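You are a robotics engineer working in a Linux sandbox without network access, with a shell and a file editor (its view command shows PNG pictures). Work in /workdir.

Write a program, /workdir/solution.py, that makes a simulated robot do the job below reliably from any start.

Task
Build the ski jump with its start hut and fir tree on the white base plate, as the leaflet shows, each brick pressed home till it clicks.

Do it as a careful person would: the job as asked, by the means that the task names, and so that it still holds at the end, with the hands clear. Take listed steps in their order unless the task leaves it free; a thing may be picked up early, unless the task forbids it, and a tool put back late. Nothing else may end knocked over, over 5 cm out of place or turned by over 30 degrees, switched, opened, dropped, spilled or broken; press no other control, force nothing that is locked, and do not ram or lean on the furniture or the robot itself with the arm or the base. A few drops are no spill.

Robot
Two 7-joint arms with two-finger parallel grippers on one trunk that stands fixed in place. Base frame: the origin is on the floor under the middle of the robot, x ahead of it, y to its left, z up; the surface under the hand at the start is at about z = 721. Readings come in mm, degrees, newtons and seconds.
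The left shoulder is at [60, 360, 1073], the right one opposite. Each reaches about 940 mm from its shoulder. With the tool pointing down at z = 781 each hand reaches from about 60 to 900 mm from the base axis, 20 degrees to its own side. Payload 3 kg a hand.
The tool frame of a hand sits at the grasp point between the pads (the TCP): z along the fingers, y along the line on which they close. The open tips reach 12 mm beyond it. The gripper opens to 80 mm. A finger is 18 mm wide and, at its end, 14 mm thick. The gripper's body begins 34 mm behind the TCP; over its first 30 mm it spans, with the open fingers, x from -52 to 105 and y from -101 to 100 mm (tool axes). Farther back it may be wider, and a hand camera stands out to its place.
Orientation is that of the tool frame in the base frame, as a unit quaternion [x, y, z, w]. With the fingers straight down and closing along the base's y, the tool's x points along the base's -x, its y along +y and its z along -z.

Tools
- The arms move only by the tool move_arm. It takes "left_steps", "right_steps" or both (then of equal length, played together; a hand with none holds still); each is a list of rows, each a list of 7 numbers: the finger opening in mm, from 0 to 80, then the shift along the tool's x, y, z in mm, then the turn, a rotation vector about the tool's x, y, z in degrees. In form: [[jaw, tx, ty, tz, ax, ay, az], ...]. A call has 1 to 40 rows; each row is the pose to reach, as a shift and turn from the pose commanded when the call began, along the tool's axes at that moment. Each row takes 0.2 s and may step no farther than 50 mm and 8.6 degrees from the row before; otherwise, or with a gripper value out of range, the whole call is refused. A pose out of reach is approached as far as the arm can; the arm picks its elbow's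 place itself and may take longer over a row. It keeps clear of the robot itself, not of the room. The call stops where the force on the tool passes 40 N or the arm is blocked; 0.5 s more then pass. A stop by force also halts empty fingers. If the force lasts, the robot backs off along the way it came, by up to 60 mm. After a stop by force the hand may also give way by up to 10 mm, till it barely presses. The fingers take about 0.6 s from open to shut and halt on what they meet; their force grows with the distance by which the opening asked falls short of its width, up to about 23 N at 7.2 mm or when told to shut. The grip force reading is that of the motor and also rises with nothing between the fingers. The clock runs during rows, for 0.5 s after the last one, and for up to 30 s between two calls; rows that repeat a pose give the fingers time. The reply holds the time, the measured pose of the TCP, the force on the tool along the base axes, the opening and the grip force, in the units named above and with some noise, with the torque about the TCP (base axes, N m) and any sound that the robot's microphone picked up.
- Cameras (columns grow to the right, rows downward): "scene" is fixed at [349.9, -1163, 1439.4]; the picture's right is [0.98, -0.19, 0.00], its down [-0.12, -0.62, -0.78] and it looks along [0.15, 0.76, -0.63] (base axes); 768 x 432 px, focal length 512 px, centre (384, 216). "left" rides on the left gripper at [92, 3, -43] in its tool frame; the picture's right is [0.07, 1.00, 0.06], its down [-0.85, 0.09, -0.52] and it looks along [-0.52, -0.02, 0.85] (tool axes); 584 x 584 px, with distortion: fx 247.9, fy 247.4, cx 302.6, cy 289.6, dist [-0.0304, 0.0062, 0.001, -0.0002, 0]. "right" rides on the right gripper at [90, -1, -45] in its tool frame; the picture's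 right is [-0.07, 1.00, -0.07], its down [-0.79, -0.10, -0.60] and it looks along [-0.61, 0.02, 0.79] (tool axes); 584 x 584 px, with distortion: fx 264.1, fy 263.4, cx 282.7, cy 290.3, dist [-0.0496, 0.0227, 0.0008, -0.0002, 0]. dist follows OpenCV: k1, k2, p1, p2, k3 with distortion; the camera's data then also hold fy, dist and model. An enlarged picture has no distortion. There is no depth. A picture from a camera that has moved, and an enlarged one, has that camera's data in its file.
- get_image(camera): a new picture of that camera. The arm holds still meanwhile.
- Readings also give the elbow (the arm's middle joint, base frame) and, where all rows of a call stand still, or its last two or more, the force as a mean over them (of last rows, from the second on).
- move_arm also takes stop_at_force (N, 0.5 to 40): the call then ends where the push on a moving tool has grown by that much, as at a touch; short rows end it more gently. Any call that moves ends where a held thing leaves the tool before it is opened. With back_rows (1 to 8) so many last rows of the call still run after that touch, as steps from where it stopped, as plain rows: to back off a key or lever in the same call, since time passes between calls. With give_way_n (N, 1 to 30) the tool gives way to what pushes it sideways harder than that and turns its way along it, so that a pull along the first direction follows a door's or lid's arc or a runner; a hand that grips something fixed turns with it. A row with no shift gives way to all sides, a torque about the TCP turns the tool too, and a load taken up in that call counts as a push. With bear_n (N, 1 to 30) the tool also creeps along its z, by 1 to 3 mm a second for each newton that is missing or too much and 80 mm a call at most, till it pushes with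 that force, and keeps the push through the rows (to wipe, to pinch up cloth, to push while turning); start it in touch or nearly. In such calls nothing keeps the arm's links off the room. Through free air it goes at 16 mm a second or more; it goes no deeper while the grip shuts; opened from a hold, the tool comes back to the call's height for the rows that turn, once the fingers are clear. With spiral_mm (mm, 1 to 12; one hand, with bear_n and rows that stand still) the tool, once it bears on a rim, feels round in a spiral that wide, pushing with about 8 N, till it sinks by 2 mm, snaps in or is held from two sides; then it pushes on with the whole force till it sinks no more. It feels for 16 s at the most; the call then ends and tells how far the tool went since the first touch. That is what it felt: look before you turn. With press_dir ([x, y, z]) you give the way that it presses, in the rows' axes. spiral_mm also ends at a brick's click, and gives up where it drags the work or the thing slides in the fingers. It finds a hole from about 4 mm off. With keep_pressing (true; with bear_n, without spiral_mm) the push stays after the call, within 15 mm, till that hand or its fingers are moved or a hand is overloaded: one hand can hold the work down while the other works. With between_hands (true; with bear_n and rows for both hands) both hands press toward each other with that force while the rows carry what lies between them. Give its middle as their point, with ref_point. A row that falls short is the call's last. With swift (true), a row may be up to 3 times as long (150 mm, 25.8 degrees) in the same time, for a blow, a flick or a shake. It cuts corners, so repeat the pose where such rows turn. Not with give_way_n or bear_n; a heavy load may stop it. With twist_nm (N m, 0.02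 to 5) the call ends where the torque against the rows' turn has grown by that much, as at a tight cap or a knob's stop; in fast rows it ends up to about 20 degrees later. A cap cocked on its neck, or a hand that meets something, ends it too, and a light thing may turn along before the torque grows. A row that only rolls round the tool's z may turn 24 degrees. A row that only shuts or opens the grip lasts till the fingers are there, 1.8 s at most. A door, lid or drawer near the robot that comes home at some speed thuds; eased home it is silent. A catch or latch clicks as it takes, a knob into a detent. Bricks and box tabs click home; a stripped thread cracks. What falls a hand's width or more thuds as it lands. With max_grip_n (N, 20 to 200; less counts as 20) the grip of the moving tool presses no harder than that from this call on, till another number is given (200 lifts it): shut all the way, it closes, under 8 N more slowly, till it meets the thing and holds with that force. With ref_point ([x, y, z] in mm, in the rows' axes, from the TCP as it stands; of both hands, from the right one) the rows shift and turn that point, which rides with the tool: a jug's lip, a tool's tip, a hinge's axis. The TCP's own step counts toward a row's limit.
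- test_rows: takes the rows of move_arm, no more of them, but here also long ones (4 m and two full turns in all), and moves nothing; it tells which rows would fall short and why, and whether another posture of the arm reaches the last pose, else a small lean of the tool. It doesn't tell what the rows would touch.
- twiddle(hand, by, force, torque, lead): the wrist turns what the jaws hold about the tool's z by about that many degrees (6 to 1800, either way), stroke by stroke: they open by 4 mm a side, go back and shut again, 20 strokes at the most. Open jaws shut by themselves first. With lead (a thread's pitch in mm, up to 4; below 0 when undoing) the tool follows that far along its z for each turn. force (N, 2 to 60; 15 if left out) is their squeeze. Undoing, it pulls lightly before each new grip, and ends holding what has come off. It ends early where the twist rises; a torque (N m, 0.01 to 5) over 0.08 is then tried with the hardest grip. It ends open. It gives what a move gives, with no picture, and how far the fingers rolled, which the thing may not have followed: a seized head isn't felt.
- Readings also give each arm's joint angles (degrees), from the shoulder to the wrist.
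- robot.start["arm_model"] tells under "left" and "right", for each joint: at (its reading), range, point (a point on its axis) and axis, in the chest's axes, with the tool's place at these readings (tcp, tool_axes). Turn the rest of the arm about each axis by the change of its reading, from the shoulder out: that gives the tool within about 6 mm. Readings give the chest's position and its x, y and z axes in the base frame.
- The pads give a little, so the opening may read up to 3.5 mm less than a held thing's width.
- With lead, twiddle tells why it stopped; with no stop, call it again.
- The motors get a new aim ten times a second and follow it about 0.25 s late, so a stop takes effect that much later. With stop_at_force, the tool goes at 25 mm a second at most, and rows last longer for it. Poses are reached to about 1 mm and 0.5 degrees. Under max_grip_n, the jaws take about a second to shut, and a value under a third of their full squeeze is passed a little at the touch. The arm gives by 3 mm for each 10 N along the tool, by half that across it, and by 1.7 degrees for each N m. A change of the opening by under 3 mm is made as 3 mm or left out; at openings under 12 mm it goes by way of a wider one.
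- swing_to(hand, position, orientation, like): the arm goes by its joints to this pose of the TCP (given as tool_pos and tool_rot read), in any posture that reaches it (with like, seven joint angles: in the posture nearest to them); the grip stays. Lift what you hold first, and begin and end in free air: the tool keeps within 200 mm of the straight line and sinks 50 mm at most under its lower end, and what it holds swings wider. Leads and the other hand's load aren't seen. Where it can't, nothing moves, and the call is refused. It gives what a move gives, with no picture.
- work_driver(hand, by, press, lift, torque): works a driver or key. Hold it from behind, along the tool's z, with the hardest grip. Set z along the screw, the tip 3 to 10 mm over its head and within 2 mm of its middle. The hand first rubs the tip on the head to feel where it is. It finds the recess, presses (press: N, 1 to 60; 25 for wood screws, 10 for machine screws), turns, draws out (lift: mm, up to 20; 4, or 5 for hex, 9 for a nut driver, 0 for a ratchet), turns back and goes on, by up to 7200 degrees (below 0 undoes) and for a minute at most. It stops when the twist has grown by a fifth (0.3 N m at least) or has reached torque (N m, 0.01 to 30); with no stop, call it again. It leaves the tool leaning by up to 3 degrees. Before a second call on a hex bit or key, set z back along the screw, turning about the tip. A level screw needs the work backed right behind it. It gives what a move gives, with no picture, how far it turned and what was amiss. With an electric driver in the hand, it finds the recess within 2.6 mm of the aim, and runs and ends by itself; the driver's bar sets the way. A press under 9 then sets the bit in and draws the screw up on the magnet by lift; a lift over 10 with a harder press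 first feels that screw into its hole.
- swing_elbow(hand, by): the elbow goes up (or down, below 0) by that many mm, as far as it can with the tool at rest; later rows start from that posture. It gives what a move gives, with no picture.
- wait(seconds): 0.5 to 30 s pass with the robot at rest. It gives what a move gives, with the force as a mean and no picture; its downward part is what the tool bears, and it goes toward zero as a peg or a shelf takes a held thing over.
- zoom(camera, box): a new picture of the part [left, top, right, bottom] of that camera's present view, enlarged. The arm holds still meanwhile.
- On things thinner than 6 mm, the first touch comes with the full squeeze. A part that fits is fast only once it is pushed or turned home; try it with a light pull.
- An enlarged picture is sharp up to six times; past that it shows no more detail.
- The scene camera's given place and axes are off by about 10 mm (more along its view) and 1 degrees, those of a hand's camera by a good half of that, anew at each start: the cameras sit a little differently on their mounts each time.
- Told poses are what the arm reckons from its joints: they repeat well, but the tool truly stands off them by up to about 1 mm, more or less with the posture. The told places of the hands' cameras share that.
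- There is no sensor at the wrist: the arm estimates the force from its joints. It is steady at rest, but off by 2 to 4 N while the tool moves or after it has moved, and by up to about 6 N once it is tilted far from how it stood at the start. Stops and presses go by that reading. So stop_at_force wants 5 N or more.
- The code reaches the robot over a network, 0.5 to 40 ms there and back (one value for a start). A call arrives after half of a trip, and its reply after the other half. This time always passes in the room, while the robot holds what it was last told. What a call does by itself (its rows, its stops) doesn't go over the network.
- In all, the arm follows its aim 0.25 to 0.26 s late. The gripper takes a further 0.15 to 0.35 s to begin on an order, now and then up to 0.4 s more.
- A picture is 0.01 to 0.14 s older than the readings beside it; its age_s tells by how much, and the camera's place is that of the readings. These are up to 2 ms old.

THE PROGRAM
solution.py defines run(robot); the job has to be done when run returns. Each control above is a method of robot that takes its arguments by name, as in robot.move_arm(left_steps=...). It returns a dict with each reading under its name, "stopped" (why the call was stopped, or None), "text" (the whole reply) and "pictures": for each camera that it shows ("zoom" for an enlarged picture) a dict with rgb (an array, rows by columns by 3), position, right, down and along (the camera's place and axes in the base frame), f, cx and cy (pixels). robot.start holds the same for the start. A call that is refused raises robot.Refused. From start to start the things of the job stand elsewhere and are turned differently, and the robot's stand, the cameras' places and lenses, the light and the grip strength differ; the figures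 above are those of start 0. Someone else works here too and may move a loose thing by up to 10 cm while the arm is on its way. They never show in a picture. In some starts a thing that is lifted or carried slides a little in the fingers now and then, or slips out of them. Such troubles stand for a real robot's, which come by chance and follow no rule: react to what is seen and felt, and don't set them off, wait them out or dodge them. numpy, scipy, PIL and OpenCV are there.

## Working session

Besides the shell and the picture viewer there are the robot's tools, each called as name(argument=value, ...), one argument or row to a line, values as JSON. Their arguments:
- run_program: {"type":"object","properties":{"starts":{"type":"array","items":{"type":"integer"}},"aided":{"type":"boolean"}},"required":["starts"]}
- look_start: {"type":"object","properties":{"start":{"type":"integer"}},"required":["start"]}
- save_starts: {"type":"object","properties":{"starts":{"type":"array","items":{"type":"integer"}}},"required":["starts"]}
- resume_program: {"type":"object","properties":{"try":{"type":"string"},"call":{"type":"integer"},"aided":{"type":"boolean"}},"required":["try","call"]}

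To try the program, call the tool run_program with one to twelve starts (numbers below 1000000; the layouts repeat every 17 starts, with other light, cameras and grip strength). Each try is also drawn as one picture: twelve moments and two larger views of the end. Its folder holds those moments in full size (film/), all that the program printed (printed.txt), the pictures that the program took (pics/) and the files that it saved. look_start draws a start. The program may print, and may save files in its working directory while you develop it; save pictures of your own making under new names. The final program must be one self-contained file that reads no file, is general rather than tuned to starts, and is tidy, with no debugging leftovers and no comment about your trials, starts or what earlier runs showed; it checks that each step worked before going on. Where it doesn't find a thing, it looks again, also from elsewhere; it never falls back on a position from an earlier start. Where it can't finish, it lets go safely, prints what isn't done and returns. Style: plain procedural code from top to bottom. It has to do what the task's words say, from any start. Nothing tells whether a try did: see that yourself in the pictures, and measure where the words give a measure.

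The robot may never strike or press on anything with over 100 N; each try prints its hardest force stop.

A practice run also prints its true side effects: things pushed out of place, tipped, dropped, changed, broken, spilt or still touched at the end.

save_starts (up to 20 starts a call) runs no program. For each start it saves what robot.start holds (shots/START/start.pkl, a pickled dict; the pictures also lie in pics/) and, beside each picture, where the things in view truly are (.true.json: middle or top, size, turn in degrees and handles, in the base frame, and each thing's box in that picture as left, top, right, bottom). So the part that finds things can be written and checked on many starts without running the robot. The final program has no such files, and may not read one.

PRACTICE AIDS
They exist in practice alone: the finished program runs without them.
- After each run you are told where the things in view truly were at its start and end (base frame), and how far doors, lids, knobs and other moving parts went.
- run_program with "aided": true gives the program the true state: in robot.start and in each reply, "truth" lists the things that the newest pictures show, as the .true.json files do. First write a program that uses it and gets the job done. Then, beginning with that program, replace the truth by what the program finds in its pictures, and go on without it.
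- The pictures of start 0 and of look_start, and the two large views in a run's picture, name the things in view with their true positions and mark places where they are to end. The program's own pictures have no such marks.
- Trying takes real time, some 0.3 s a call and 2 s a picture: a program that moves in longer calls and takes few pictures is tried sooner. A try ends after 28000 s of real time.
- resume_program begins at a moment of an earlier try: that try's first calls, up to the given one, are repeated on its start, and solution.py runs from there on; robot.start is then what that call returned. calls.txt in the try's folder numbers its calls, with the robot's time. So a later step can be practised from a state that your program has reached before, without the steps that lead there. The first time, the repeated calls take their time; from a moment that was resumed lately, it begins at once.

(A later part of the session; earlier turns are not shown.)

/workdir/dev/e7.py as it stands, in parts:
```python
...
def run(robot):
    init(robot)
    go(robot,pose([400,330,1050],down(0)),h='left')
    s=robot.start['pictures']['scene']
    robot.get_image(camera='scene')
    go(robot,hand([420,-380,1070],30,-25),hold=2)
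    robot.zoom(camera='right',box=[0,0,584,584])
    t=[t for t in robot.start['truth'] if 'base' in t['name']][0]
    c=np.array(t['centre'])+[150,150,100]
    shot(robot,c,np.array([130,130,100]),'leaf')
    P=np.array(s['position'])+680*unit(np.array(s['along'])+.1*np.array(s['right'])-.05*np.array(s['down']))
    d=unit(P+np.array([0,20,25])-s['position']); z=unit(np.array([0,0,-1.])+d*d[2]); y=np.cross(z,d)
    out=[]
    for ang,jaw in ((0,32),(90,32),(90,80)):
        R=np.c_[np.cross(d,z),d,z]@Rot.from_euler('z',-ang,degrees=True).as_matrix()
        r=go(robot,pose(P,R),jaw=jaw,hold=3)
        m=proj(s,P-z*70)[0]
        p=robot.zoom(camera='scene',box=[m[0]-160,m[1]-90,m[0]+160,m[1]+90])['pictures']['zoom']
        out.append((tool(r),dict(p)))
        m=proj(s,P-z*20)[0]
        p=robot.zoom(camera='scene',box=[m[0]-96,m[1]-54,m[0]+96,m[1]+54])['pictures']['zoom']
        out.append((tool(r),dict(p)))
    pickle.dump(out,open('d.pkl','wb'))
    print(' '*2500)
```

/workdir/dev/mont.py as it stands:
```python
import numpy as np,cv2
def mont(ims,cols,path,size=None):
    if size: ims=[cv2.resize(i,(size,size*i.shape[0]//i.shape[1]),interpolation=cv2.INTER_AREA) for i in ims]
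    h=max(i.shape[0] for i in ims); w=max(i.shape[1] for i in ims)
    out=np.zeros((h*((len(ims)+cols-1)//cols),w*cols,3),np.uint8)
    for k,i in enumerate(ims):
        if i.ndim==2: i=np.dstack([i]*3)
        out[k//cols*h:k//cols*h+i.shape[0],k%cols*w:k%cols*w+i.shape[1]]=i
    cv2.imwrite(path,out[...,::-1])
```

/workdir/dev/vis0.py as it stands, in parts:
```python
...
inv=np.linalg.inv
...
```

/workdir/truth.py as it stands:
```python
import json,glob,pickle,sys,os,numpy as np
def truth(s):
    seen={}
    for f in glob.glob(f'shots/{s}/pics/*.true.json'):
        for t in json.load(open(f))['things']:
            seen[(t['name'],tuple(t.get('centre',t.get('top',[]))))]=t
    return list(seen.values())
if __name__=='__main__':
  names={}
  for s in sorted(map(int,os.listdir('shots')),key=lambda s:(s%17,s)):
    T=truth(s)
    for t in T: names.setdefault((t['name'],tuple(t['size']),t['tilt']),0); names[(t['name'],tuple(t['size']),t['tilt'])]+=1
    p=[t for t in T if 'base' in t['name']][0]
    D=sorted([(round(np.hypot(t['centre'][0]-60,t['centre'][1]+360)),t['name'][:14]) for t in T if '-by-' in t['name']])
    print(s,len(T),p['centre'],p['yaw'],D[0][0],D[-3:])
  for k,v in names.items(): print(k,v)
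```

View /workdir/pics/m.png

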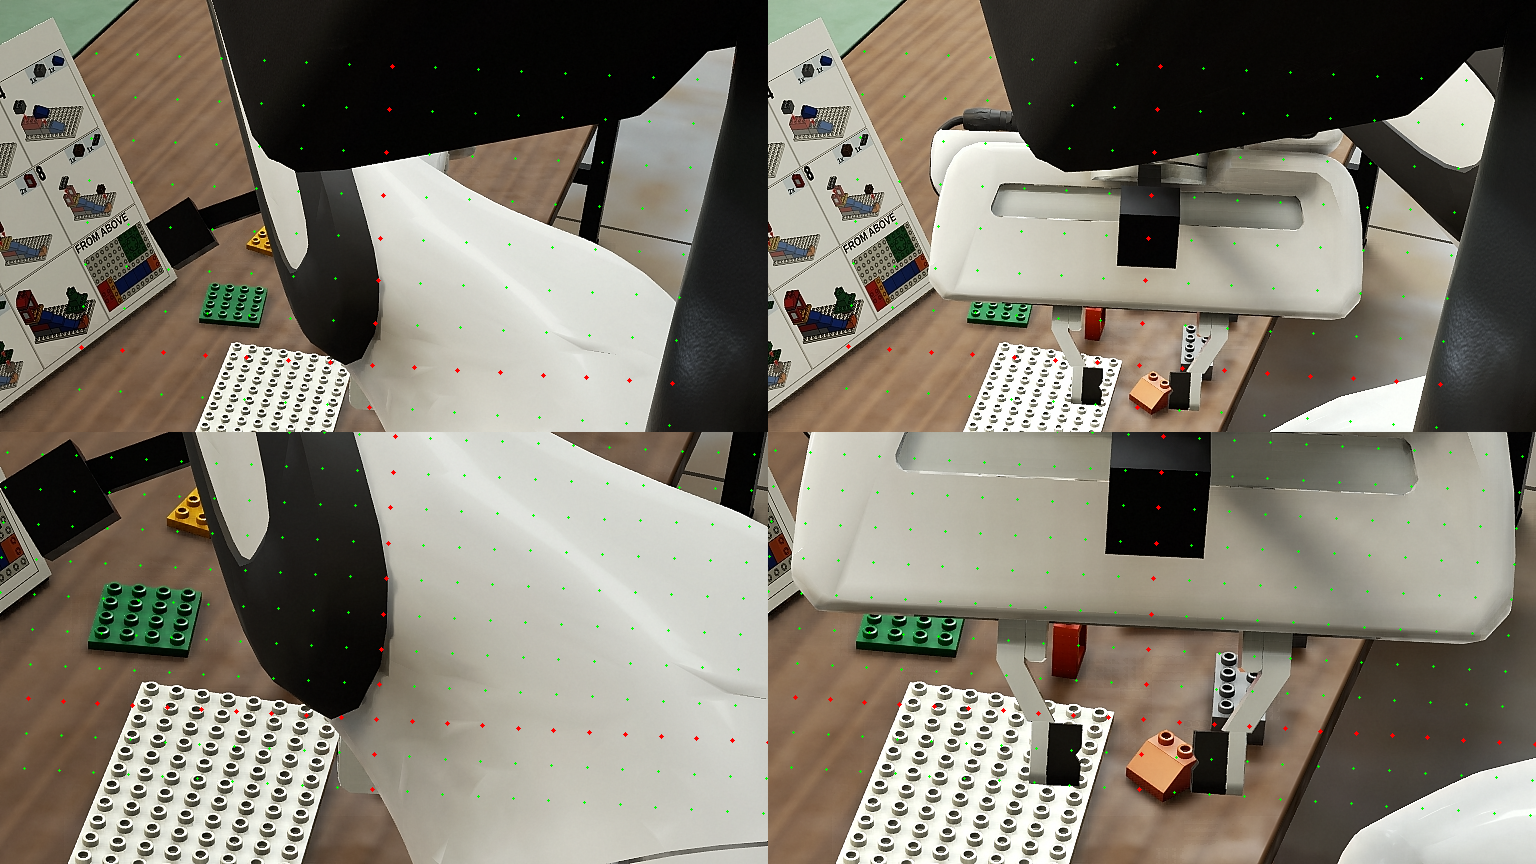

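View /workdir/pics/m2.png

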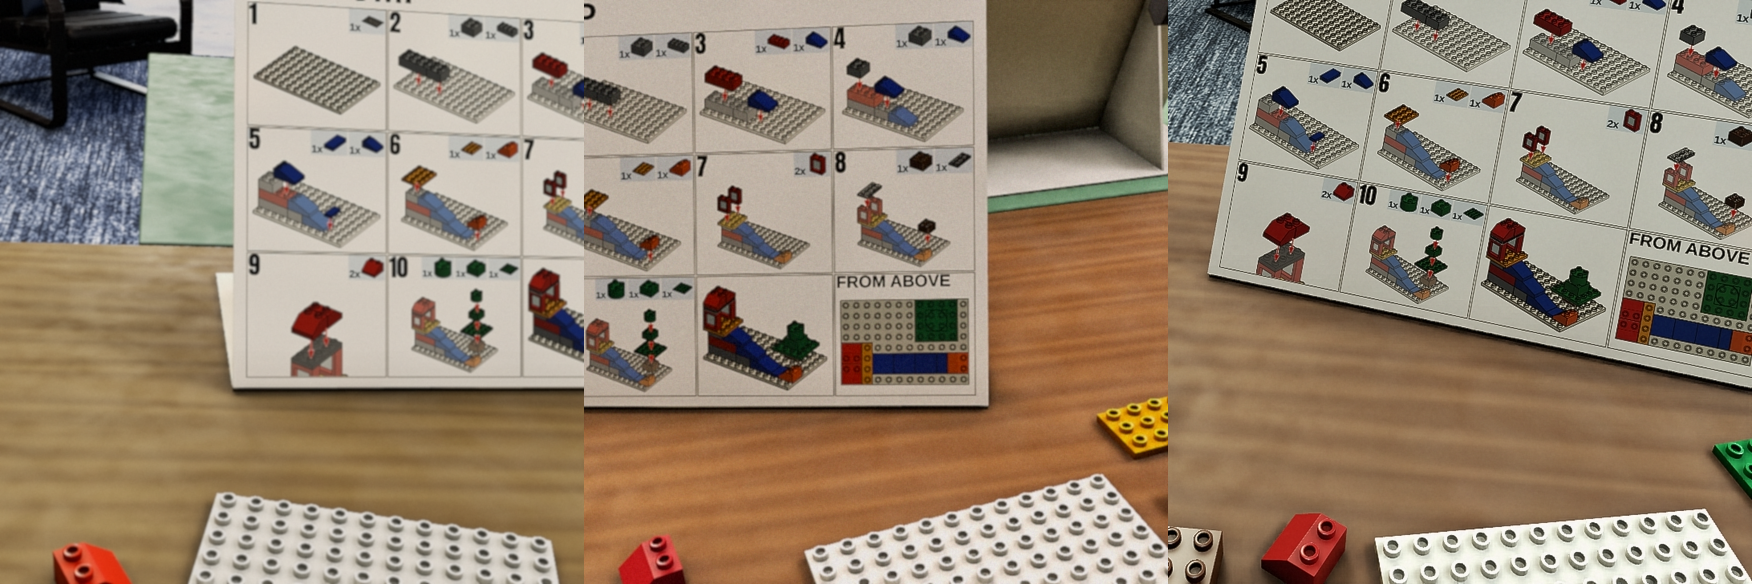

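```bash
cd /workdir && python truth.py | tail -18 && mkdir -p src && cat > src/p1.py <<'EOF'
"""Builds the ski jump, its start hut and the fir tree on the white base plate.

The right arm does the work. Its camera is calibrated on the plate's studs, and every
piece is found, followed in the fingers and checked by fitting its edges to pictures.
Lengths are in mm, angles in degrees, and poses are 4 x 4 matrices in the base frame.
"""
import cv2
import numpy as np
from numpy.linalg import inv, norm
from scipy import ndimage
from scipy.optimize import least_squares, linear_sum_assignment
from scipy.spatial import cKDTree
from scipy.spatial.transform import Rotation

PITCH, TALL, FLAT = 16.0, 19.2, 6.4
STUD_H, STUD_R, HOLE_R, LIP, GAP = 4.15, 4.62, 2.9, 7.0, 0.25
TIP = 12.1
SHOULDER = np.array([60.0, -360.0, 1073.0])
X, Y, Z = np.eye(3)
UPRIGHT, ANY = (0, 1, 5), (0, 1, 2, 3, 4, 5)

# Studs along x and y, height, form and the least turn that looks the same. Slopes fall toward +x.
KINDS = {
    "2x4 brick": (4, 2, TALL, "box", 180),
    "2x2 brick": (2, 2, TALL, "box", 90),
    "round brick": (2, 2, TALL, "round", 90),
    "2x3 slope": (3, 2, TALL, "slope", 360),
    "2x2 slope": (2, 2, TALL, "slope", 360),
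    "window": (2, 1, 2 * TALL, "box", 180),
    "tile": (2, 1, FLAT, "tile", 180),
    "2x4 plate": (4, 2, FLAT, "box", 180),
    "3x4 plate": (4, 3, FLAT, "box", 180),
    "4x4 plate": (4, 4, FLAT, "box", 90),
}


# ---------------------------------------------------------------- geometry

def unit(v):
    return v / np.maximum(norm(v, axis=-1, keepdims=True), 1e-9)


def wrap(angle, period=360):
    return (angle + period / 2) % period - period / 2


def pose(position, rotation):
    T = np.eye(4)
    T[:3, :3], T[:3, 3] = rotation, position
    return T


def motion(v):
    return pose(v[:3], Rotation.from_rotvec(v[3:], degrees=True).as_matrix())


def vec(T):
    return np.r_[T[:3, 3], Rotation.from_matrix(T[:3, :3]).as_rotvec(degrees=True)]


def level(x=0.0, y=0.0, z=0.0, yaw=0.0):
    return motion([x, y, z, 0, 0, yaw])


def nudged(T, v):
    """T shifted along, and turned in place about, the base axes."""
    return pose(T[:3, 3] + v[:3], motion(v)[:3, :3] @ T[:3, :3])


def heading(v):
    return np.degrees(np.arctan2(v[1], v[0]))


def apply(T, points):
    return np.asarray(points, float) @ T[:3, :3].T + T[:3, 3]


def circle(n):
    angle = 2 * np.pi * np.arange(n) / n
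    return np.c_[np.cos(angle), np.sin(angle), np.zeros(n)]


def prism(corners, axis, low, high, step=1.5):
    """Edge samples (point, tangent, both face normals) and face planes of a convex prism."""
    corners = np.array(corners, float)
    following = np.roll(corners, -1, 0)
    normals = unit(np.cross(following - corners, axis))
    normals *= np.sign(((corners - corners.mean(0)) * normals).sum(1))[:, None]
    edges, planes = [], [np.r_[axis, high], np.r_[-axis, -low]]
    lo, hi = axis * low, axis * high
    for a, b, normal, before in zip(corners, following, normals, np.roll(normals, 1, 0)):
        planes.append(np.r_[normal, normal @ a])
        for p, q, other in ((a + lo, b + lo, -axis), (a + hi, b + hi, axis), (a + lo, a + hi, before)):
            n = max(1, int(norm(q - p) / step))
            points = p + np.outer((np.arange(n) + 0.5) / n, q - p)
            edges.append(np.c_[points, np.tile(np.r_[unit(q - p), normal, other], (n, 1))])
    return np.vstack(edges), np.array(planes)


def box(low, high):
    return np.r_[np.c_[np.eye(3), high], -np.c_[np.eye(3), low]]


def make_shape(nx, ny, height, form, period):
    """A piece with its origin in the middle of its underside."""
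    a, b = nx * PITCH / 2 - GAP, ny * PITCH / 2 - GAP
    if form == "round":
        edges, body = prism(a * circle(48), Z, 0, height)
    else:
        front = [[a, 0, LIP], [PITCH - a - GAP, 0, height]] if form == "slope" else [[a, 0, height]]
        edges, body = prism([[-a, 0, 0], [a, 0, 0], *front, [-a, 0, height]], Y, -b, b)
    rows = {"slope": 1, "tile": 0}.get(form, nx)
    studs = np.array([[PITCH * (i - (nx - 1) / 2), PITCH * (j - (ny - 1) / 2), height + STUD_H]
                      for i in range(rows) for j in range(ny)])
    ring = circle(12)
    rims = [np.c_[stud + radius * ring, np.cross(Z, ring), np.tile(Z, (12, 1)), np.zeros((12, 3))]
            for radius in (STUD_R, HOLE_R) for stud in studs]
    solids = [body]
    if rows:
        solids.append(box(studs.min(0) - [STUD_R, STUD_R, STUD_H], studs.max(0) + [STUD_R, STUD_R, 0]))
    return dict(edges=np.vstack([edges, *rims]), solids=solids, studs=studs, form=form, period=period,
                size=np.array([2 * a, 2 * b, height]))


SHAPES = {kind: make_shape(*numbers) for kind, numbers in KINDS.items()}
SHAPES["base plate"] = make_shape(12, 8, FLAT, "box", 180)


def solids_of(parts):
    """The face planes of all convex solids in a list of (shape, pose)."""
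    solids = []
    for shape, T in parts:
        for planes in shape["solids"]:
            normals = planes[:, :3] @ T[:3, :3].T
            solids.append(np.c_[normals, planes[:, 3] + normals @ T[:3, 3]])
    return solids


def pierce(planes, start, ray):
    """How far along their rays lines enter and leave a convex solid."""
    rate = ray @ planes[:, :3].T
    rate = np.where(abs(rate) < 1e-9, 1e-9, rate)
    far = (planes[:, 3] - start @ planes[:, :3].T) / rate
    return np.where(rate < 0, far, -np.inf).max(-1), np.where(rate > 0, far, np.inf).min(-1)


def in_sight(points, eye, parts):
    free, ray = np.ones(len(points), bool), unit(eye - points)
    for planes in solids_of(parts):
        enter, leave = pierce(planes, points, ray)
        free &= leave < np.maximum(enter, 0) + 0.3
    return free


def seen_edges(parts, eye, screens=()):
    """Points and tangents of the outlines and creases that can be seen from the eye."""
    found = []
    for shape, T in parts:
        edges = shape["edges"]
        ray = apply(inv(T), eye) - edges[:, :3]
        one, other = (ray * edges[:, 6:9]).sum(1) > 0, (ray * edges[:, 9:]).sum(1) > 0
        sharp = (edges[:, 6:9] * edges[:, 9:]).sum(1) < 0.9
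        edges = edges[(one ^ other) | (one & other & sharp)]
        found.append(np.c_[apply(T, edges[:, :3]), edges[:, 3:6] @ T[:3, :3].T])
    found = np.vstack(found)
    return found[in_sight(found[:, :3], eye, [*parts, *screens])]


def skyline(points, parts, margin):
    """The height of the parts at each point's place, with the parts widened by the margin."""
    top, foot = np.full(len(points), -np.inf), points * [1, 1, 0]
    for shape, T in parts:
        near = np.flatnonzero(norm(foot[:, :2] - T[:2, 3], axis=1) < norm(shape["size"]) + 2 * abs(margin))
        for planes in solids_of([(shape, T)]):
            planes[:, 3] += margin * norm(planes[:, :2], axis=1)
            enter, leave = pierce(planes, foot[near], Z)
            top[near] = np.maximum(top[near], np.where(leave > enter, leave, -np.inf))
    return top

EOF
cat > src/p2.py <<'EOF'

# ---------------------------------------------------------------- pictures

def told_camera(picture):
    axes = np.c_[picture["right"], picture["down"], picture["along"]]
    return pose(picture["position"], Rotation.from_matrix(axes).as_matrix())


def make_view(picture):
    tones = cv2.GaussianBlur(16 * np.sqrt(picture["rgb"].astype(np.float32) + 10), (0, 0), 0.9)
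    return dict(picture, tones=tones, told=told_camera(picture), cam=told_camera(picture), screens=[])


def pixels(view, points):
    local = apply(inv(view["cam"]), points)
    return view["f"] * local[..., :2] / np.maximum(local[..., 2:], 1e-3) + [view["cx"] - 0.5, view["cy"] - 0.5]


def framed(view, uv):
    return ((uv > 4) & (uv < np.array(view["rgb"].shape[1::-1]) - 5)).all(-1)


def sample(image, uv):
    uv = np.clip(uv, -1, 2000).astype(np.float32)
    return cv2.remap(image, uv[..., 0], uv[..., 1], cv2.INTER_LINEAR, borderMode=cv2.BORDER_REPLICATE)


def square(centre, half, step):
    """A level grid of points round the centre."""
    x, y = np.meshgrid(np.arange(-half, half, step), np.arange(-half, half, step))
    return np.dstack([x, y, 0 * x]) + centre


def match_edges(view, edges, T, reach):
    """For each model edge sample, the best picture edge across it within reach."""
    points = apply(T, edges[:, :3])
    uv = pixels(view, points)
    along = unit(pixels(view, apply(T, edges[:, :3] + 0.1 * edges[:, 3:])) - uv)
    across = np.c_[along[:, 1], -along[:, 0]]
    scale = view["f"] / np.maximum(apply(inv(view["cam"]), points)[:, 2], 30)
    span = np.clip(reach * scale, 1.5, 60)[:, None]
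    steps = np.arange(-np.ceil(span.max()) - 2, np.ceil(span.max()) + 3)
    line = uv[:, None] + steps[None, :, None] * across[:, None]
    profile = sum(sample(view["tones"], line + k * along[:, None]) for k in (-1.5, 0, 1.5)) / 3
    slope = norm(profile[:, 2:] - profile[:, :-2], axis=2) / 2
    a, b, c = slope[:, :-2], slope[:, 1:-1], slope[:, 2:]
    offset = steps[2:-2] + np.clip(0.5 * (a - c) / np.minimum(a - 2 * b + c, -1e-6), -1, 1)
    b = np.where((b >= a) & (b > c) & (abs(offset) <= span), b, 0)
    best = np.arange(len(uv)), (b / (b + 15) * np.exp(-(offset / span) ** 2)).argmax(1)
    return uv + offset[best][:, None] * across, across / scale[:, None], b[best] ** 2 / (b[best] ** 2 + 16)


def misfit(views, edges, matches, T):
    return np.concatenate([((pixels(view, apply(T, seen[:, :3])) - at) * across).sum(1)
                           for view, seen, (at, across, _) in zip(views, edges, matches)])


def fit(views, parts, T, free, reaches=(3, 2, 1.2, 0.8, 0.5, 0.5), screens=()):
    """Moves a body till its edges lie on those in the views.

    Returns its pose, the share of its edges in sight that agree, and how many are in sight.
    """
    edges = []
    for view in views:
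        hiding = [(shape, inv(T) @ at) for shape, at in [*screens, *view["screens"]]]
        seen = seen_edges(parts, apply(inv(T), view["cam"][:3, 3]), hiding)
        edges.append(seen[framed(view, pixels(view, apply(T, seen[:, :3])))])
    views, edges = [view for view, seen in zip(views, edges) if len(seen) > 15], [e for e in edges if len(e) > 15]
    if not views:
        return T, 0.0, 0
    axes = np.eye(6)[list(free)]
    for reach in reaches:
        matches = [match_edges(view, seen, T, reach) for view, seen in zip(views, edges)]
        strength = np.concatenate([match[2] for match in matches])
        pixel = norm(np.vstack([match[1] for match in matches]), axis=1)
        error = misfit(views, edges, matches, T)
        slopes = np.array([misfit(views, edges, matches, nudged(T, 0.01 * axis)) - error for axis in axes]).T / 0.01
        change = np.zeros(len(axes))
        for _ in range(6):
            weight = strength / (1 + ((error + slopes @ change) / np.maximum(0.35 * reach, 0.6 * pixel)) ** 2) ** 2
            weighted = slopes.T * weight
            change = -np.linalg.solve(weighted @ slopes + 0.05 * np.eye(len(axes)), weighted @ error)
        T = nudged(T, change @ axes)
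    agree = strength * np.exp(-(misfit(views, edges, matches, T) / np.maximum(0.3, pixel)) ** 2)
    return T, float(agree.mean()), len(agree)


def alone(kind):
    return [(SHAPES[kind], np.eye(4))]


def find_lattice(view, centre):
    """The pose of the bare base plate from its grid of hollow studs, or None. Needs no exact height."""
    grid = square(centre, 220, 0.6)
    uv = pixels(view, grid)
    grey = sample(view["rgb"], uv).min(2).astype(np.float32)
    around = cv2.GaussianBlur(cv2.morphologyEx(grey, cv2.MORPH_CLOSE, np.ones((15, 15))), (0, 0), 2)
    dark = cv2.GaussianBlur(grey, (0, 0), 5) - cv2.GaussianBlur(grey, (0, 0), 2.5)
    inside = ndimage.binary_erosion(framed(view, uv), iterations=6)
    holes = grid[(dark == ndimage.maximum_filter(dark, 25)) & (dark > 2) & (around > 90) & inside]
    flat = holes[:, 0] + 1j * holes[:, 1]
    pairs = cKDTree(holes).query_pairs(19, output_type="ndarray")
    links = flat[pairs[:, 0]] - flat[pairs[:, 1]]
    links = links[abs(links) > 13]
    if len(links) < 60:
        return None
    votes = abs((links[:, None] / links) ** 4 - 1) < 0.3
    pitch = np.mean(links[votes[votes.sum(1).argmax()]] ** 4) ** 0.25
    apart = (flat - flat[:, None]) / pitch
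    near = (abs(apart) < 3.2) & (abs(apart - np.round(apart)) < 0.2)
    seed = near.sum(1).argmax()
    good, cells = near[seed], np.round(np.c_[apart[seed].real, apart[seed].imag])
    for radius in (5, 8, 14):
        warp = cv2.findHomography(holes[good, :2], cells[good])[0] if good.sum() > 12 else None
        if warp is None:
            return None
        exact = cv2.perspectiveTransform(holes[None, :, :2], warp)[0]
        cells = np.round(exact)
        good = (norm(exact - cells, axis=1) < 0.15) & (norm(cells, axis=1) < radius)
    windows = [turned - [i + 5.5, j + 3.5] for turned in (cells, cells[:, ::-1] * [1, -1])
               for i in range(-11, 1) for j in range(-7, 1)]
    cells = max(windows, key=lambda c: (good & (abs(c) < [6, 4]).all(1)).sum())
    good &= (abs(cells) < [6, 4]).all(1)
    if good.sum() < 65 or (np.ptp(cells[good], axis=0) < [11, 7]).any():
        return None
    rays = apply(inv(view["cam"]), holes[good])
    _, turn, shift = cv2.solvePnP(np.c_[cells[good] * PITCH, np.zeros(good.sum())],
                                  np.ascontiguousarray(rays[:, :2] / rays[:, 2:]), np.eye(3), None)
    T = view["cam"] @ pose(shift[:, 0], cv2.Rodrigues(turn)[0]) @ level(z=-FLAT - STUD_H)
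    T, score, _ = max((fit([view], alone("base plate"), T @ level(z=rise), ANY, (2, 1.2, 0.8, 0.5, 0.5))
                       for rise in (0, 2)), key=lambda result: result[1])
    return T if score > 0.4 else None


def edge_field(view, grid):
    """The picture's edges laid onto a level grid: strength 0 to 1, at twice the angle of their normal."""
    uv = pixels(view, grid)
    tones = sample(view["tones"], uv)
    field = ((cv2.Sobel(tones, cv2.CV_32F, 1, 0) + 1j * cv2.Sobel(tones, cv2.CV_32F, 0, 1)) ** 2).sum(2) / 64
    return field / (abs(field) + 50) * framed(view, uv)


def propose(view, centre, half, kinds, least=0.45):
    """Likely poses of upright pieces near the centre, by sliding their top edges over the picture."""
    step = 1.25
    pad = int(max(norm(SHAPES[kind]["size"][:2]) for kind in kinds) / 2 / step) + 2
    grid = square(centre, half + pad * step, step)
    n = len(grid) - 2 * pad
    fields, maps, proposals = {}, {}, []
    for kind in kinds:
        edges = seen_edges(alone(kind), 1e4 * Z)
        edges = edges[np.linspace(0, len(edges) - 1, int(4 * np.sqrt(len(edges)))).astype(int)]
        layers = np.round(edges[:, 2] * 3 / FLAT).astype(int)
        best, best_yaw = np.zeros((n, n), np.int16), np.zeros((n, n))
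        for yaw in np.arange(0, SHAPES[kind]["period"], 260 / norm(SHAPES[kind]["size"][:2])):
            turn = level(yaw=yaw)
            cells = np.round(apply(turn, edges[:, :3])[:, :2] / step).astype(int) + pad
            slants = np.round(heading(apply(turn, edges[:, 3:]).T) / 15).astype(int) % 12
            total = np.zeros((n, n), np.int16)
            for (i, j), layer, slant in zip(cells.tolist(), layers.tolist(), slants.tolist()):
                if layer not in fields:
                    fields[layer] = edge_field(view, grid + Z * layer * FLAT / 3)
                if (layer, slant) not in maps:
                    maps[layer, slant] = (-100 * fields[layer] * np.exp(-1j * np.pi * slant / 6)).real.astype(np.int16)
                total += maps[layer, slant][j:j + n, i:i + n]
            best_yaw[total > best] = yaw
            best = np.maximum(best, total)
        for _ in range(8):
            j, i = np.unravel_index(best.argmax(), best.shape)
            if best[j, i] < 100 * least * len(edges):
                break
            proposals.append((kind, level(*grid[j + pad, i + pad], best_yaw[j, i]), best[j, i] / 100 / len(edges)))
            best[max(j - 6, 0):j + 7, max(i - 6, 0):i + 7] = 0
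    return proposals

EOF
cat > dev/off.py <<'EOF'
import glob,json,time,pickle,sys
for f in sorted(glob.glob('/workdir/src/p[0-9].py')): exec(compile(open(f).read(),f,'exec'))
exec(open('/workdir/dev/mont.py').read())
sys.path.insert(0,'/workdir')
from truth import truth
np.set_printoptions(suppress=True,precision=2,linewidth=170)
def load(f):
    p=json.load(open(f[:-4]+'.json')); p['rgb']=np.ascontiguousarray(cv2.imread(f)[...,::-1]); return make_view(p)
def zooms(d): return [load(f) for f in sorted(glob.glob(f'/workdir/runs/{d}/pics/*_zoom.png'))]
def draw(view,parts,zoom=1,col=(0,255,255),im=None):
    if im is None: im=cv2.resize(view['rgb'],None,fx=zoom,fy=zoom,interpolation=cv2.INTER_CUBIC)
    if parts:
      uv=pixels(view,seen_edges(parts,view['cam'][:3,3],view['screens'])[:,:3])
      for u in (uv+.5)*zoom-.5:
        if abs(u).max()<5000: cv2.circle(im,tuple(int(a) for a in np.round(u*8)),6,col,-1,cv2.LINE_AA,3)
    return im
EOF
cat > dev/t1.py <<'EOF'
exec(open('/workdir/dev/off.py').read())
CAL={}
for s in (1,2,3,8):
    V=zooms(f'012_start{s}'); t=[t for t in truth(s) if 'base' in t['name']][0]
    obs=[]
    for v in V[2:9]:
        t0=time.time(); T=find_lattice(v,np.r_[t['centre'][:2],735])
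        if T is None: print('none'); continue
        if abs(wrap(heading(T[:,0])+45))>90: T=T@level(yaw=180)
        print(vec(T),fit([v],alone('base plate'),T,ANY,(.5,))[1:],round(time.time()-t0,2))
        obs.append((v['told'],inv(v['told'])@T))
    res=lambda x: np.concatenate([vec(inv(level(*x[6:]))@a@motion(x[:6])@b)*[1,1,1,3,3,3] for a,b in obs])
    r=least_squares(res,np.r_[np.zeros(6),T[:3,3],heading(T[:,0])],loss='soft_l1',f_scale=.5); print(s,r.x,t['centre'],abs(r.fun.reshape(-1,6)).max(1))
    CAL[s]=r.x
pickle.dump(CAL,open('dev/cal.pkl','wb'))
EOF
python dev/t1.py
```

```text
14 16 [599.0, -369.0, 728.0] 121.0 325 [(758, 'black two-by-f'), (784, 'grey two-by-tw'), (856, 'grey two-by-fo')]
31 16 [599.0, -369.0, 728.0] 121.0 325 [(758, 'black two-by-f'), (784, 'grey two-by-tw'), (856, 'grey two-by-fo')]
15 16 [666.0, -414.0, 715.0] 123.0 304 [(744, 'orange two-by-'), (747, 'red one-by-two'), (820, 'brown two-by-t')]
32 16 [666.0, -414.0, 715.0] 123.0 304 [(744, 'orange two-by-'), (747, 'red one-by-two'), (820, 'brown two-by-t')]
16 16 [615.0, -345.0, 735.0] 130.0 282 [(722, 'yellow three-b'), (775, 'orange two-by-'), (784, 'red two-by-fou')]
33 16 [615.0, -345.0, 735.0] 130.0 282 [(722, 'yellow three-b'), (775, 'orange two-by-'), (784, 'red two-by-fou')]
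('white base plate', (192.0, 128.0, 11.0), 0) 37
('grey two-by-four brick', (64.0, 32.0, 23.0), 0) 37
('grey two-by-two brick', (32.0, 32.0, 23.0), 0) 74
('blue two-by-three sloped brick', (48.0, 32.0, 23.0), 0) 111
('red two-by-four brick', (64.0, 32.0, 23.0), 0) 37
('blue one-by-two building tile', (32.0, 16.0, 6.0), 0) 37
('orange two-by-two sloped brick', (32.0, 32.0, 23.0), 0) 37
('yellow three-by-four building plate', (64.0, 48.0, 11.0), 0) 37
('red one-by-two window frame', (32.0, 16.0, 43.0), 0) 74
('black two-by-four building plate', (64.0, 32.0, 11.0), 0) 37
('brown two-by-two brick', (32.0, 32.0, 23.0), 0) 37
('red two-by-two sloped brick', (32.0, 32.0, 23.0), 0) 37
[ 622.89 -278.15  718.4    -0.06   -0.29  -40.61] (0.6535315741928248, 2828) 0.2
[ 624.87 -276.26  717.05   -0.04   -0.12  -40.52] (0.7202803406210664, 2645) 0.14
[ 622.59 -279.99  717.35    0.07   -0.03  -40.53] (0.6561509575222992, 2656) 0.14
[ 622.34 -280.39  717.06   -0.01   -0.18  -40.57] (0.649041193725504, 2656) 0.14
[ 624.37 -278.25  716.61   -0.11   -0.13  -40.6 ] (0.6027695358506814, 2736) 0.14
[ 620.42 -282.46  719.28    0.31   -0.06  -40.57] (0.805306066807784, 2728) 0.14
[ 625.85 -282.4   716.84    0.17   -0.08  -40.57] (0.7113707775545514, 2645) 0.14
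1 [  -2.01    6.95   -4.73    0.14   -0.01    0.17  625.66 -279.46  724.86  -40.72] [625.0, -280.0, 730.0] [0.74 0.29 0.28 0.24 0.56 0.53 0.4 ]
[ 612.85 -396.77  719.76   -0.29    0.36  -64.75] (0.6802984996043463, 2828) 0.14
[ 614.5  -394.92  721.25    0.27    0.51  -64.68] (0.7156047296464375, 2646) 0.13
[ 613.98 -395.36  720.75   -0.39    0.5   -64.7 ] (0.6627623996552189, 2656) 0.13
[ 615.09 -394.9   720.99   -0.48    0.36  -64.76] (0.6639199211825236, 2656) 0.14
none
[ 614.92 -394.93  720.98   -0.35    0.18  -64.7 ] (0.8249350896676508, 2728) 0.13
[ 614.55 -395.02  721.23   -0.21   -0.24  -64.7 ] (0.665704315245365, 2645) 0.14
2 [  -0.16   -1.78    0.42   -0.44    0.16   -0.42  614.43 -394.69  720.48  -64.26] [615.0, -395.0, 726.0] [0.15 0.32 0.44 0.38 0.32 0.38]
[ 646.7  -313.32  717.09   -0.25    0.44  -42.1 ] (0.642311141726919, 2828) 0.14
[ 650.09 -304.71  718.67    0.26    0.42  -42.03] (0.7472996073610119, 2646) 0.14
[ 650.69 -316.25  717.96   -0.43    0.39  -42.08] (0.6721014348567462, 2656) 0.15
[ 651.18 -316.02  718.07   -0.45    0.25  -42.1 ] (0.6752537864039452, 2655) 0.14
[ 650.76 -315.95  715.85   -0.47    0.42  -42.06] (0.6139124002674236, 2736) 0.14
[ 651.86 -315.26  721.47   -0.25    0.18  -42.04] (0.8217674932667981, 2728) 0.14
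[ 661.47 -315.91  718.27   -0.09   -0.4   -42.08] (0.7269730397340355, 2645) 0.14
3 [  -0.08    5.06    4.77   -0.45   -0.     -0.25  656.02 -309.73  717.38  -41.84] [656.0, -310.0, 723.0] [0.61 0.18 0.33 0.23 0.4  0.45 0.68]
[ 704.62 -289.69  725.94    0.34    0.11  -65.99] (0.5788533860655188, 2739) 0.14
[ 711.53 -293.86  723.56    0.06   -0.31  -66.01] (0.6977601948865615, 2645) 0.14
[ 704.61 -293.54  723.4     0.38    0.27  -65.95] (0.6685004361783358, 2656) 0.14
[ 703.69 -294.18  723.86    0.22    0.11  -66.  ] (0.6363752179221366, 2656) 0.14
[ 705.56 -293.71  723.29    0.25    0.06  -65.94] (0.5304540836347416, 2736) 0.13
[ 702.91 -294.41  725.22    0.59    0.27  -66.11] (0.7999621358414066, 2728) 0.14
[ 704.2  -300.33  723.25    0.11    0.43  -66.03] (0.7195611066508332, 2645) 0.14
8 [  -3.39    4.5    -1.65    0.27   -0.52    0.27  708.13 -297.73  727.29  -66.51] [709.0, -298.0, 733.0] [0.84 0.25 0.39 0.41 0.29 0.2  0.29]
```

```bash
cd /workdir && cat > dev/t2.py <<'EOF'
exec(open('/workdir/dev/off.py').read())
CAL=pickle.load(open('dev/cal.pkl','rb'))
NAME={'two-by-four brick':'2x4 brick','two-by-two brick':'2x2 brick','two-by-three sloped':'2x3 slope','two-by-two sloped':'2x2 slope','tile':'tile','three-by-four':'3x4 plate','window':'window','two-by-four building':'2x4 plate'}
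def kind_of(t): return ([v for k,v in NAME.items() if k in t['name']]+[None])[0]
good=[];bad=[];miss=[]
for s in (1,2,3,8):
    V=zooms(f'012_start{s}'); x=CAL[s]; TR=truth(s)
    for v in V[9:]:
        v['cam']=v['told']@motion(x[:6])
        ray=v['cam'][:3,:3]@[(292-v['cx'])/v['f'],(292-v['cy'])/v['f'],1]; c=v['cam'][:3,3]+ray*(x[8]-v['cam'][2,3])/ray[2]
        t0=time.time(); P=propose(v,c,130,list(KINDS),.35); t1=time.time()
        R=[(k,c0)+fit([v],alone(k),T,UPRIGHT,(2,1.2,.8,.6)) for k,T,c0 in P]; t2=time.time()
        for t in TR:
            k=kind_of(t)
            if k is None or abs(t['centre'][:2]-c[:2]).max()>125 or not framed(v,pixels(v,np.array(t['centre'])+circle(8)*t['size'][0]*.7)).all(): continue
            near=[r for r in R if norm(r[2][:2,3]-t['centre'][:2])<25]
            ok=[r for r in near if r[0]==k and norm(r[2][:2,3]-t['centre'][:2])<3.5 and abs(wrap(heading(r[2][:,0])-t['yaw'],SHAPES[k]['period']))<5]
            no=[r for r in near if not any(r is o for o in ok)]
            if not ok: print('MISS',s,t['name'],t['centre'],[(r[0],round(r[3],2)) for r in near]); continue
            o=max(ok,key=lambda r:r[3]); b=max(no,key=lambda r:r[3]) if no else ('',0,0,0,0)
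            good.append((k,o[1],o[3],b[0],b[3],t['name'][:6]))
    print(s,len(P),t1-t0,t2-t1)
for k in KINDS:
    g=[a for a in good if a[0]==k]
    if g: print(k,len(g),'coarse',np.percentile([a[1] for a in g],[0,10,50]),'fine',np.percentile([a[2] for a in g],[0,10,50]),'rival',[(a[5],round(a[2],2),a[3],round(a[4],2)) for a in sorted(g,key=lambda a:a[2]-a[4])[:3]])
EOF
python dev/t2.py
```

```text
1 73 0.30609560012817383 0.2522096633911133
2 24 0.3083667755126953 0.06868505477905273
3 48 0.304976224899292 0.16641926765441895
8 53 0.31685781478881836 0.19231128692626953
2x4 brick 13 coarse [0.57 0.61 0.71] fine [0.68 0.7  0.76] rival [('red tw', 0.74, '2x3 slope', 0.69), ('red tw', 0.77, '2x2 brick', 0.72), ('grey t', 0.7, '2x2 brick', 0.64)]
2x2 brick 16 coarse [0.43 0.56 0.74] fine [0.68 0.7  0.78] rival [('brown ', 0.73, 'round brick', 0.68), ('grey t', 0.78, 'round brick', 0.72), ('grey t', 0.78, 'round brick', 0.7)]
2x3 slope 17 coarse [0.71 0.75 0.78] fine [0.64 0.75 0.83] rival [('blue t', 0.81, 'tile', 0.69), ('blue t', 0.88, '2x2 slope', 0.75), ('blue t', 0.83, '2x2 slope', 0.69)]
2x2 slope 13 coarse [0.74 0.74 0.76] fine [0.69 0.7  0.75] rival [('orange', 0.77, 'tile', 0.67), ('red tw', 0.69, 'tile', 0.59), ('orange', 0.77, 'tile', 0.67)]
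window 12 coarse [0.65 0.69 0.71] fine [0.74 0.75 0.82] rival [('red on', 0.83, 'tile', 0.66), ('red on', 0.84, 'tile', 0.64), ('red on', 0.74, 'tile', 0.52)]
tile 8 coarse [0.83 0.84 0.87] fine [0.64 0.68 0.84] rival [('blue o', 0.69, 'window', 0.2), ('blue o', 0.72, 'window', 0.21), ('blue o', 0.73, 'window', 0.17)]
2x4 plate 5 coarse [0.46 0.47 0.5 ] fine [0.68 0.69 0.74] rival [('black ', 0.68, '2x2 brick', 0.51), ('black ', 0.7, '2x2 slope', 0.5), ('black ', 0.76, '2x3 slope', 0.55)]
3x4 plate 6 coarse [0.71 0.73 0.77] fine [0.7  0.72 0.78] rival [('yellow', 0.78, '2x4 plate', 0.7), ('yellow', 0.84, '2x4 plate', 0.76), ('yellow', 0.82, '2x4 plate', 0.74)]
```

```bash
cd /workdir && cat > dev/t3.py <<'EOF'
exec(open('/workdir/dev/off.py').read())
CAL=pickle.load(open('dev/cal.pkl','rb'))
C={2:[(270,273),(150,325),(153,455),(335,425)],3:[(422,331),(264,339),(269,490),(472,487)]}
for s in C:
    V=zooms(f'012_start{s}'); x=CAL[s]; v=V[1]; v['cam']=v['told']@motion(x[:6])
    uv=np.array(C[s])*584/500
    def cor(p):
        W,L,a=p[3:6]; a=np.radians(a)
        return apply(level(p[0],p[1],x[8]+2,p[2]),[[-W/2,0,0],[W/2,0,0],[W/2,L*np.sin(a),L*np.cos(a)],[-W/2,L*np.sin(a),L*np.cos(a)]])
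    r=least_squares(lambda p:(pixels(v,cor(p))-uv).ravel(),[750,-250,-45,380,320,30]); print(r.x,r.fun)
ims=[]
for s in range(17):
    ims.append(cv2.imread(f'shots/{s}/pics/000_scene.png')[...,::-1])
mont(ims[:16],4,'pics/m.png',480)
EOF
python dev/t3.py; ls shots/0/pics
```

```text
[ 781.61 -353.26  -40.81  435.42  305.2    31.  ] [ 2.93 -1.61 -0.74  0.51  1.01  1.64 -2.37 -0.39]
[724.05 -33.75 -63.68 432.94 318.56  38.84] [-0.28 -0.12 -1.87  0.32  1.55 -3.13  0.18  2.74]
000_left.json
000_left.png
000_left.true.json
000_right.json
000_right.png
000_right.true.json
000_scene.json
000_scene.png
000_scene.true.json
```

View /workdir/pics/m.png

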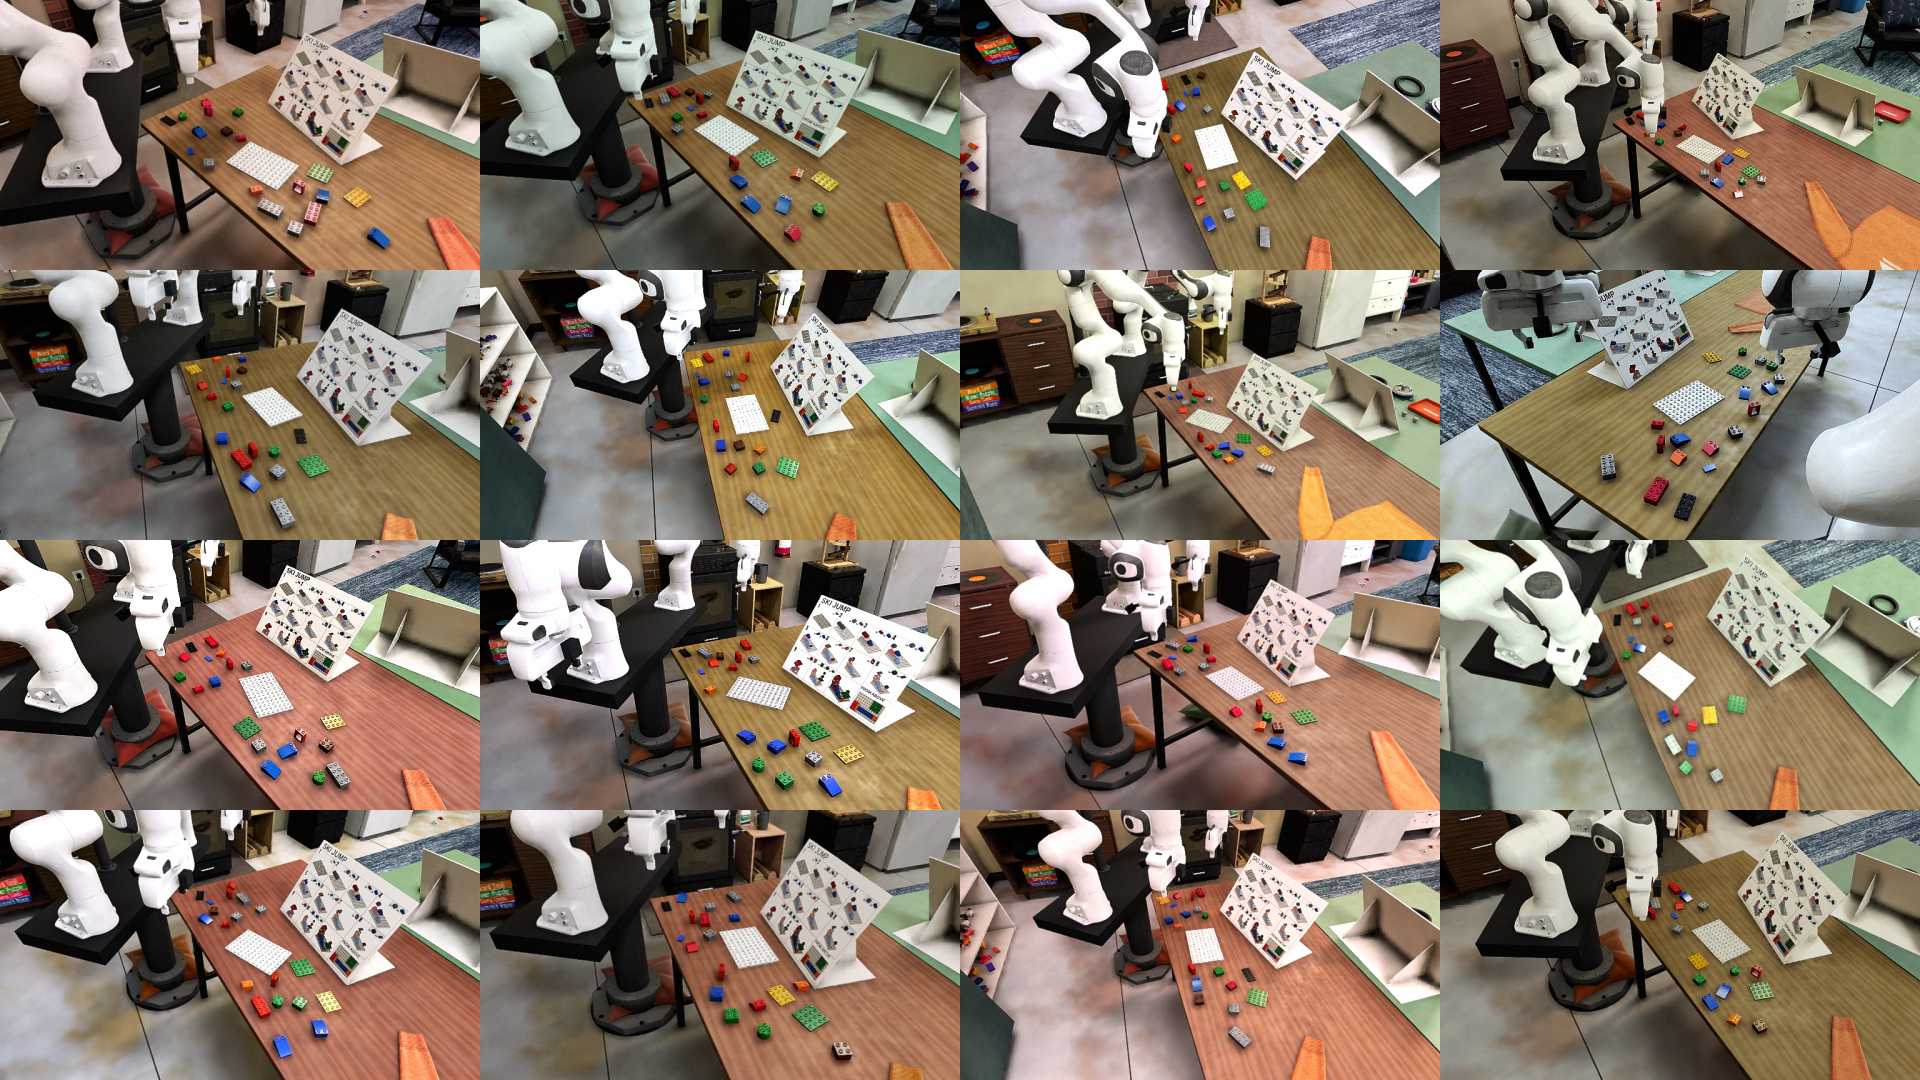

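```bash
cd /workdir && cat > dev/t3.py <<'EOF'
exec(open('/workdir/dev/off.py').read())
CAL=pickle.load(open('dev/cal.pkl','rb'))
def card(W,L,a,z0=2):
    up=np.array([0,np.sin(np.radians(a)),np.cos(np.radians(a))]); t=(np.arange(60)+.5)/60
    return np.vstack([np.c_[np.outer(t-.5,X*W)+k*L*up+z0*Z,np.tile(X,(60,1))] for k in(0,1)]+[np.c_[np.outer(t,up*L)+k*W*X+z0*Z,np.tile(up,(60,1))] for k in(-.5,.5)])
def coarse(v,c):
    rgb=cv2.GaussianBlur(v['rgb'].astype(np.float32),(0,0),1)
    lit=cv2.morphologyEx(rgb,cv2.MORPH_CLOSE,np.ones((9,9)))
    paper=np.clip((lit.min(2)/(lit.max(2)+1)-.68)/.12,0,1)*np.clip((lit.min(2)-80)/50,0,1)
    paper=cv2.GaussianBlur(paper,(0,0),3)
    up=np.array([0,np.sin(.61),np.cos(.61)])
    ins=[a*X+b*up for a in np.linspace(-200,200,7) for b in np.linspace(15,290,5)]
    out=[a*X-20*up for a in np.linspace(-200,200,7)]+[a*X+b*up for a in(-240,240) for b in (0,30,80,130)]
    w=np.r_[np.full(len(ins),1/len(ins)),np.full(len(out),-1/len(out))]
    g=square(c,500,12).reshape(-1,3); best=[]
    for yaw in range(-180,180,3):
        T=level(yaw=yaw); gg=g[(unit(g*[1,1,0])@T[:3,1]>.3)&((g-c)@T[:3,1]>60)]
        if not len(gg): continue
        uv=pixels(v,gg[:,None]+apply(T,ins+out))
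        sc=((sample(paper,uv)-.5)*framed(v,uv))@w
        best.append((sc.max(),level(*gg[sc.argmax()],yaw)))
    return max(best,key=lambda b:b[0]),paper
ims=[]
for s in CAL:
    V=zooms(f'012_start{s}'); x=CAL[s]
    for v in V: v['cam']=v['told']@motion(x[:6])
    t0=time.time(); (sc,T),paper=coarse(V[1],x[6:9]); print(s,sc,vec(T),time.time()-t0)
    p=np.r_[T[:2,3],heading(T[:,0]),430,310,35,2]
    for reach in (15,10,6,4,3,2,2):
        W=V[:2] if reach>5 else V
        f=lambda p:(card(*p[3:]),level(p[0],p[1],x[8],p[2]))
        e,T=f(p); M=[match_edges(v,e,T,reach) for v in W]; w=np.concatenate([m[2]*framed(v,m[0]) for m,v in zip(M,W)])
        p=least_squares(lambda p:np.r_[misfit(W,[f(p)[0]]*len(W),M,f(p)[1])*w,p[6]-2],p,loss='cauchy',f_scale=reach/4).x
    print(p, 'rel',vec(inv(level(*x[6:]))@f(p)[1]))
    im=V[1]['rgb'].copy()
    for u in pixels(V[1],apply(f(p)[1],f(p)[0][:,:3])): cv2.circle(im,tuple(int(a) for a in u),1,(255,0,0),-1)
    ims+=[im,(paper*255).astype(np.uint8)]
mont(ims,4,'pics/m.png',350)
EOF
python dev/t3.py
```

```text
1 0.8103841080552054 [ 785.66 -239.46  724.86    0.      0.    -42.  ] 0.8745303153991699
[ 775.7  -234.29  -40.7   413.55  301.36   29.83    5.34] rel [ 84.26 132.11   0.     0.     0.     0.02]
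2 0.9188489587534042 [ 774.43 -354.69  720.48    0.      0.    -45.  ] 0.7996573448181152
[ 777.59 -359.12  -40.36  420.75  301.26   29.8     5.24] rel [ 38.8  162.42   0.     0.     0.    23.91]
3 0.6583335745902289 [720.02 -41.73 717.38   0.     0.   -63.  ] 0.7394411563873291
[717.99 -42.03 -63.93 420.62 300.87  29.93   6.17] rel [-132.41  240.76    0.      0.      0.    -22.09]
8 0.6663211462043581 [796.13 -53.73 727.29   0.     0.   -51.  ] 0.8279304504394531
[795.79 -58.45 -49.44 420.54 297.94  29.61   5.71] rel [-184.52  175.76    0.      0.      0.     17.08]
```

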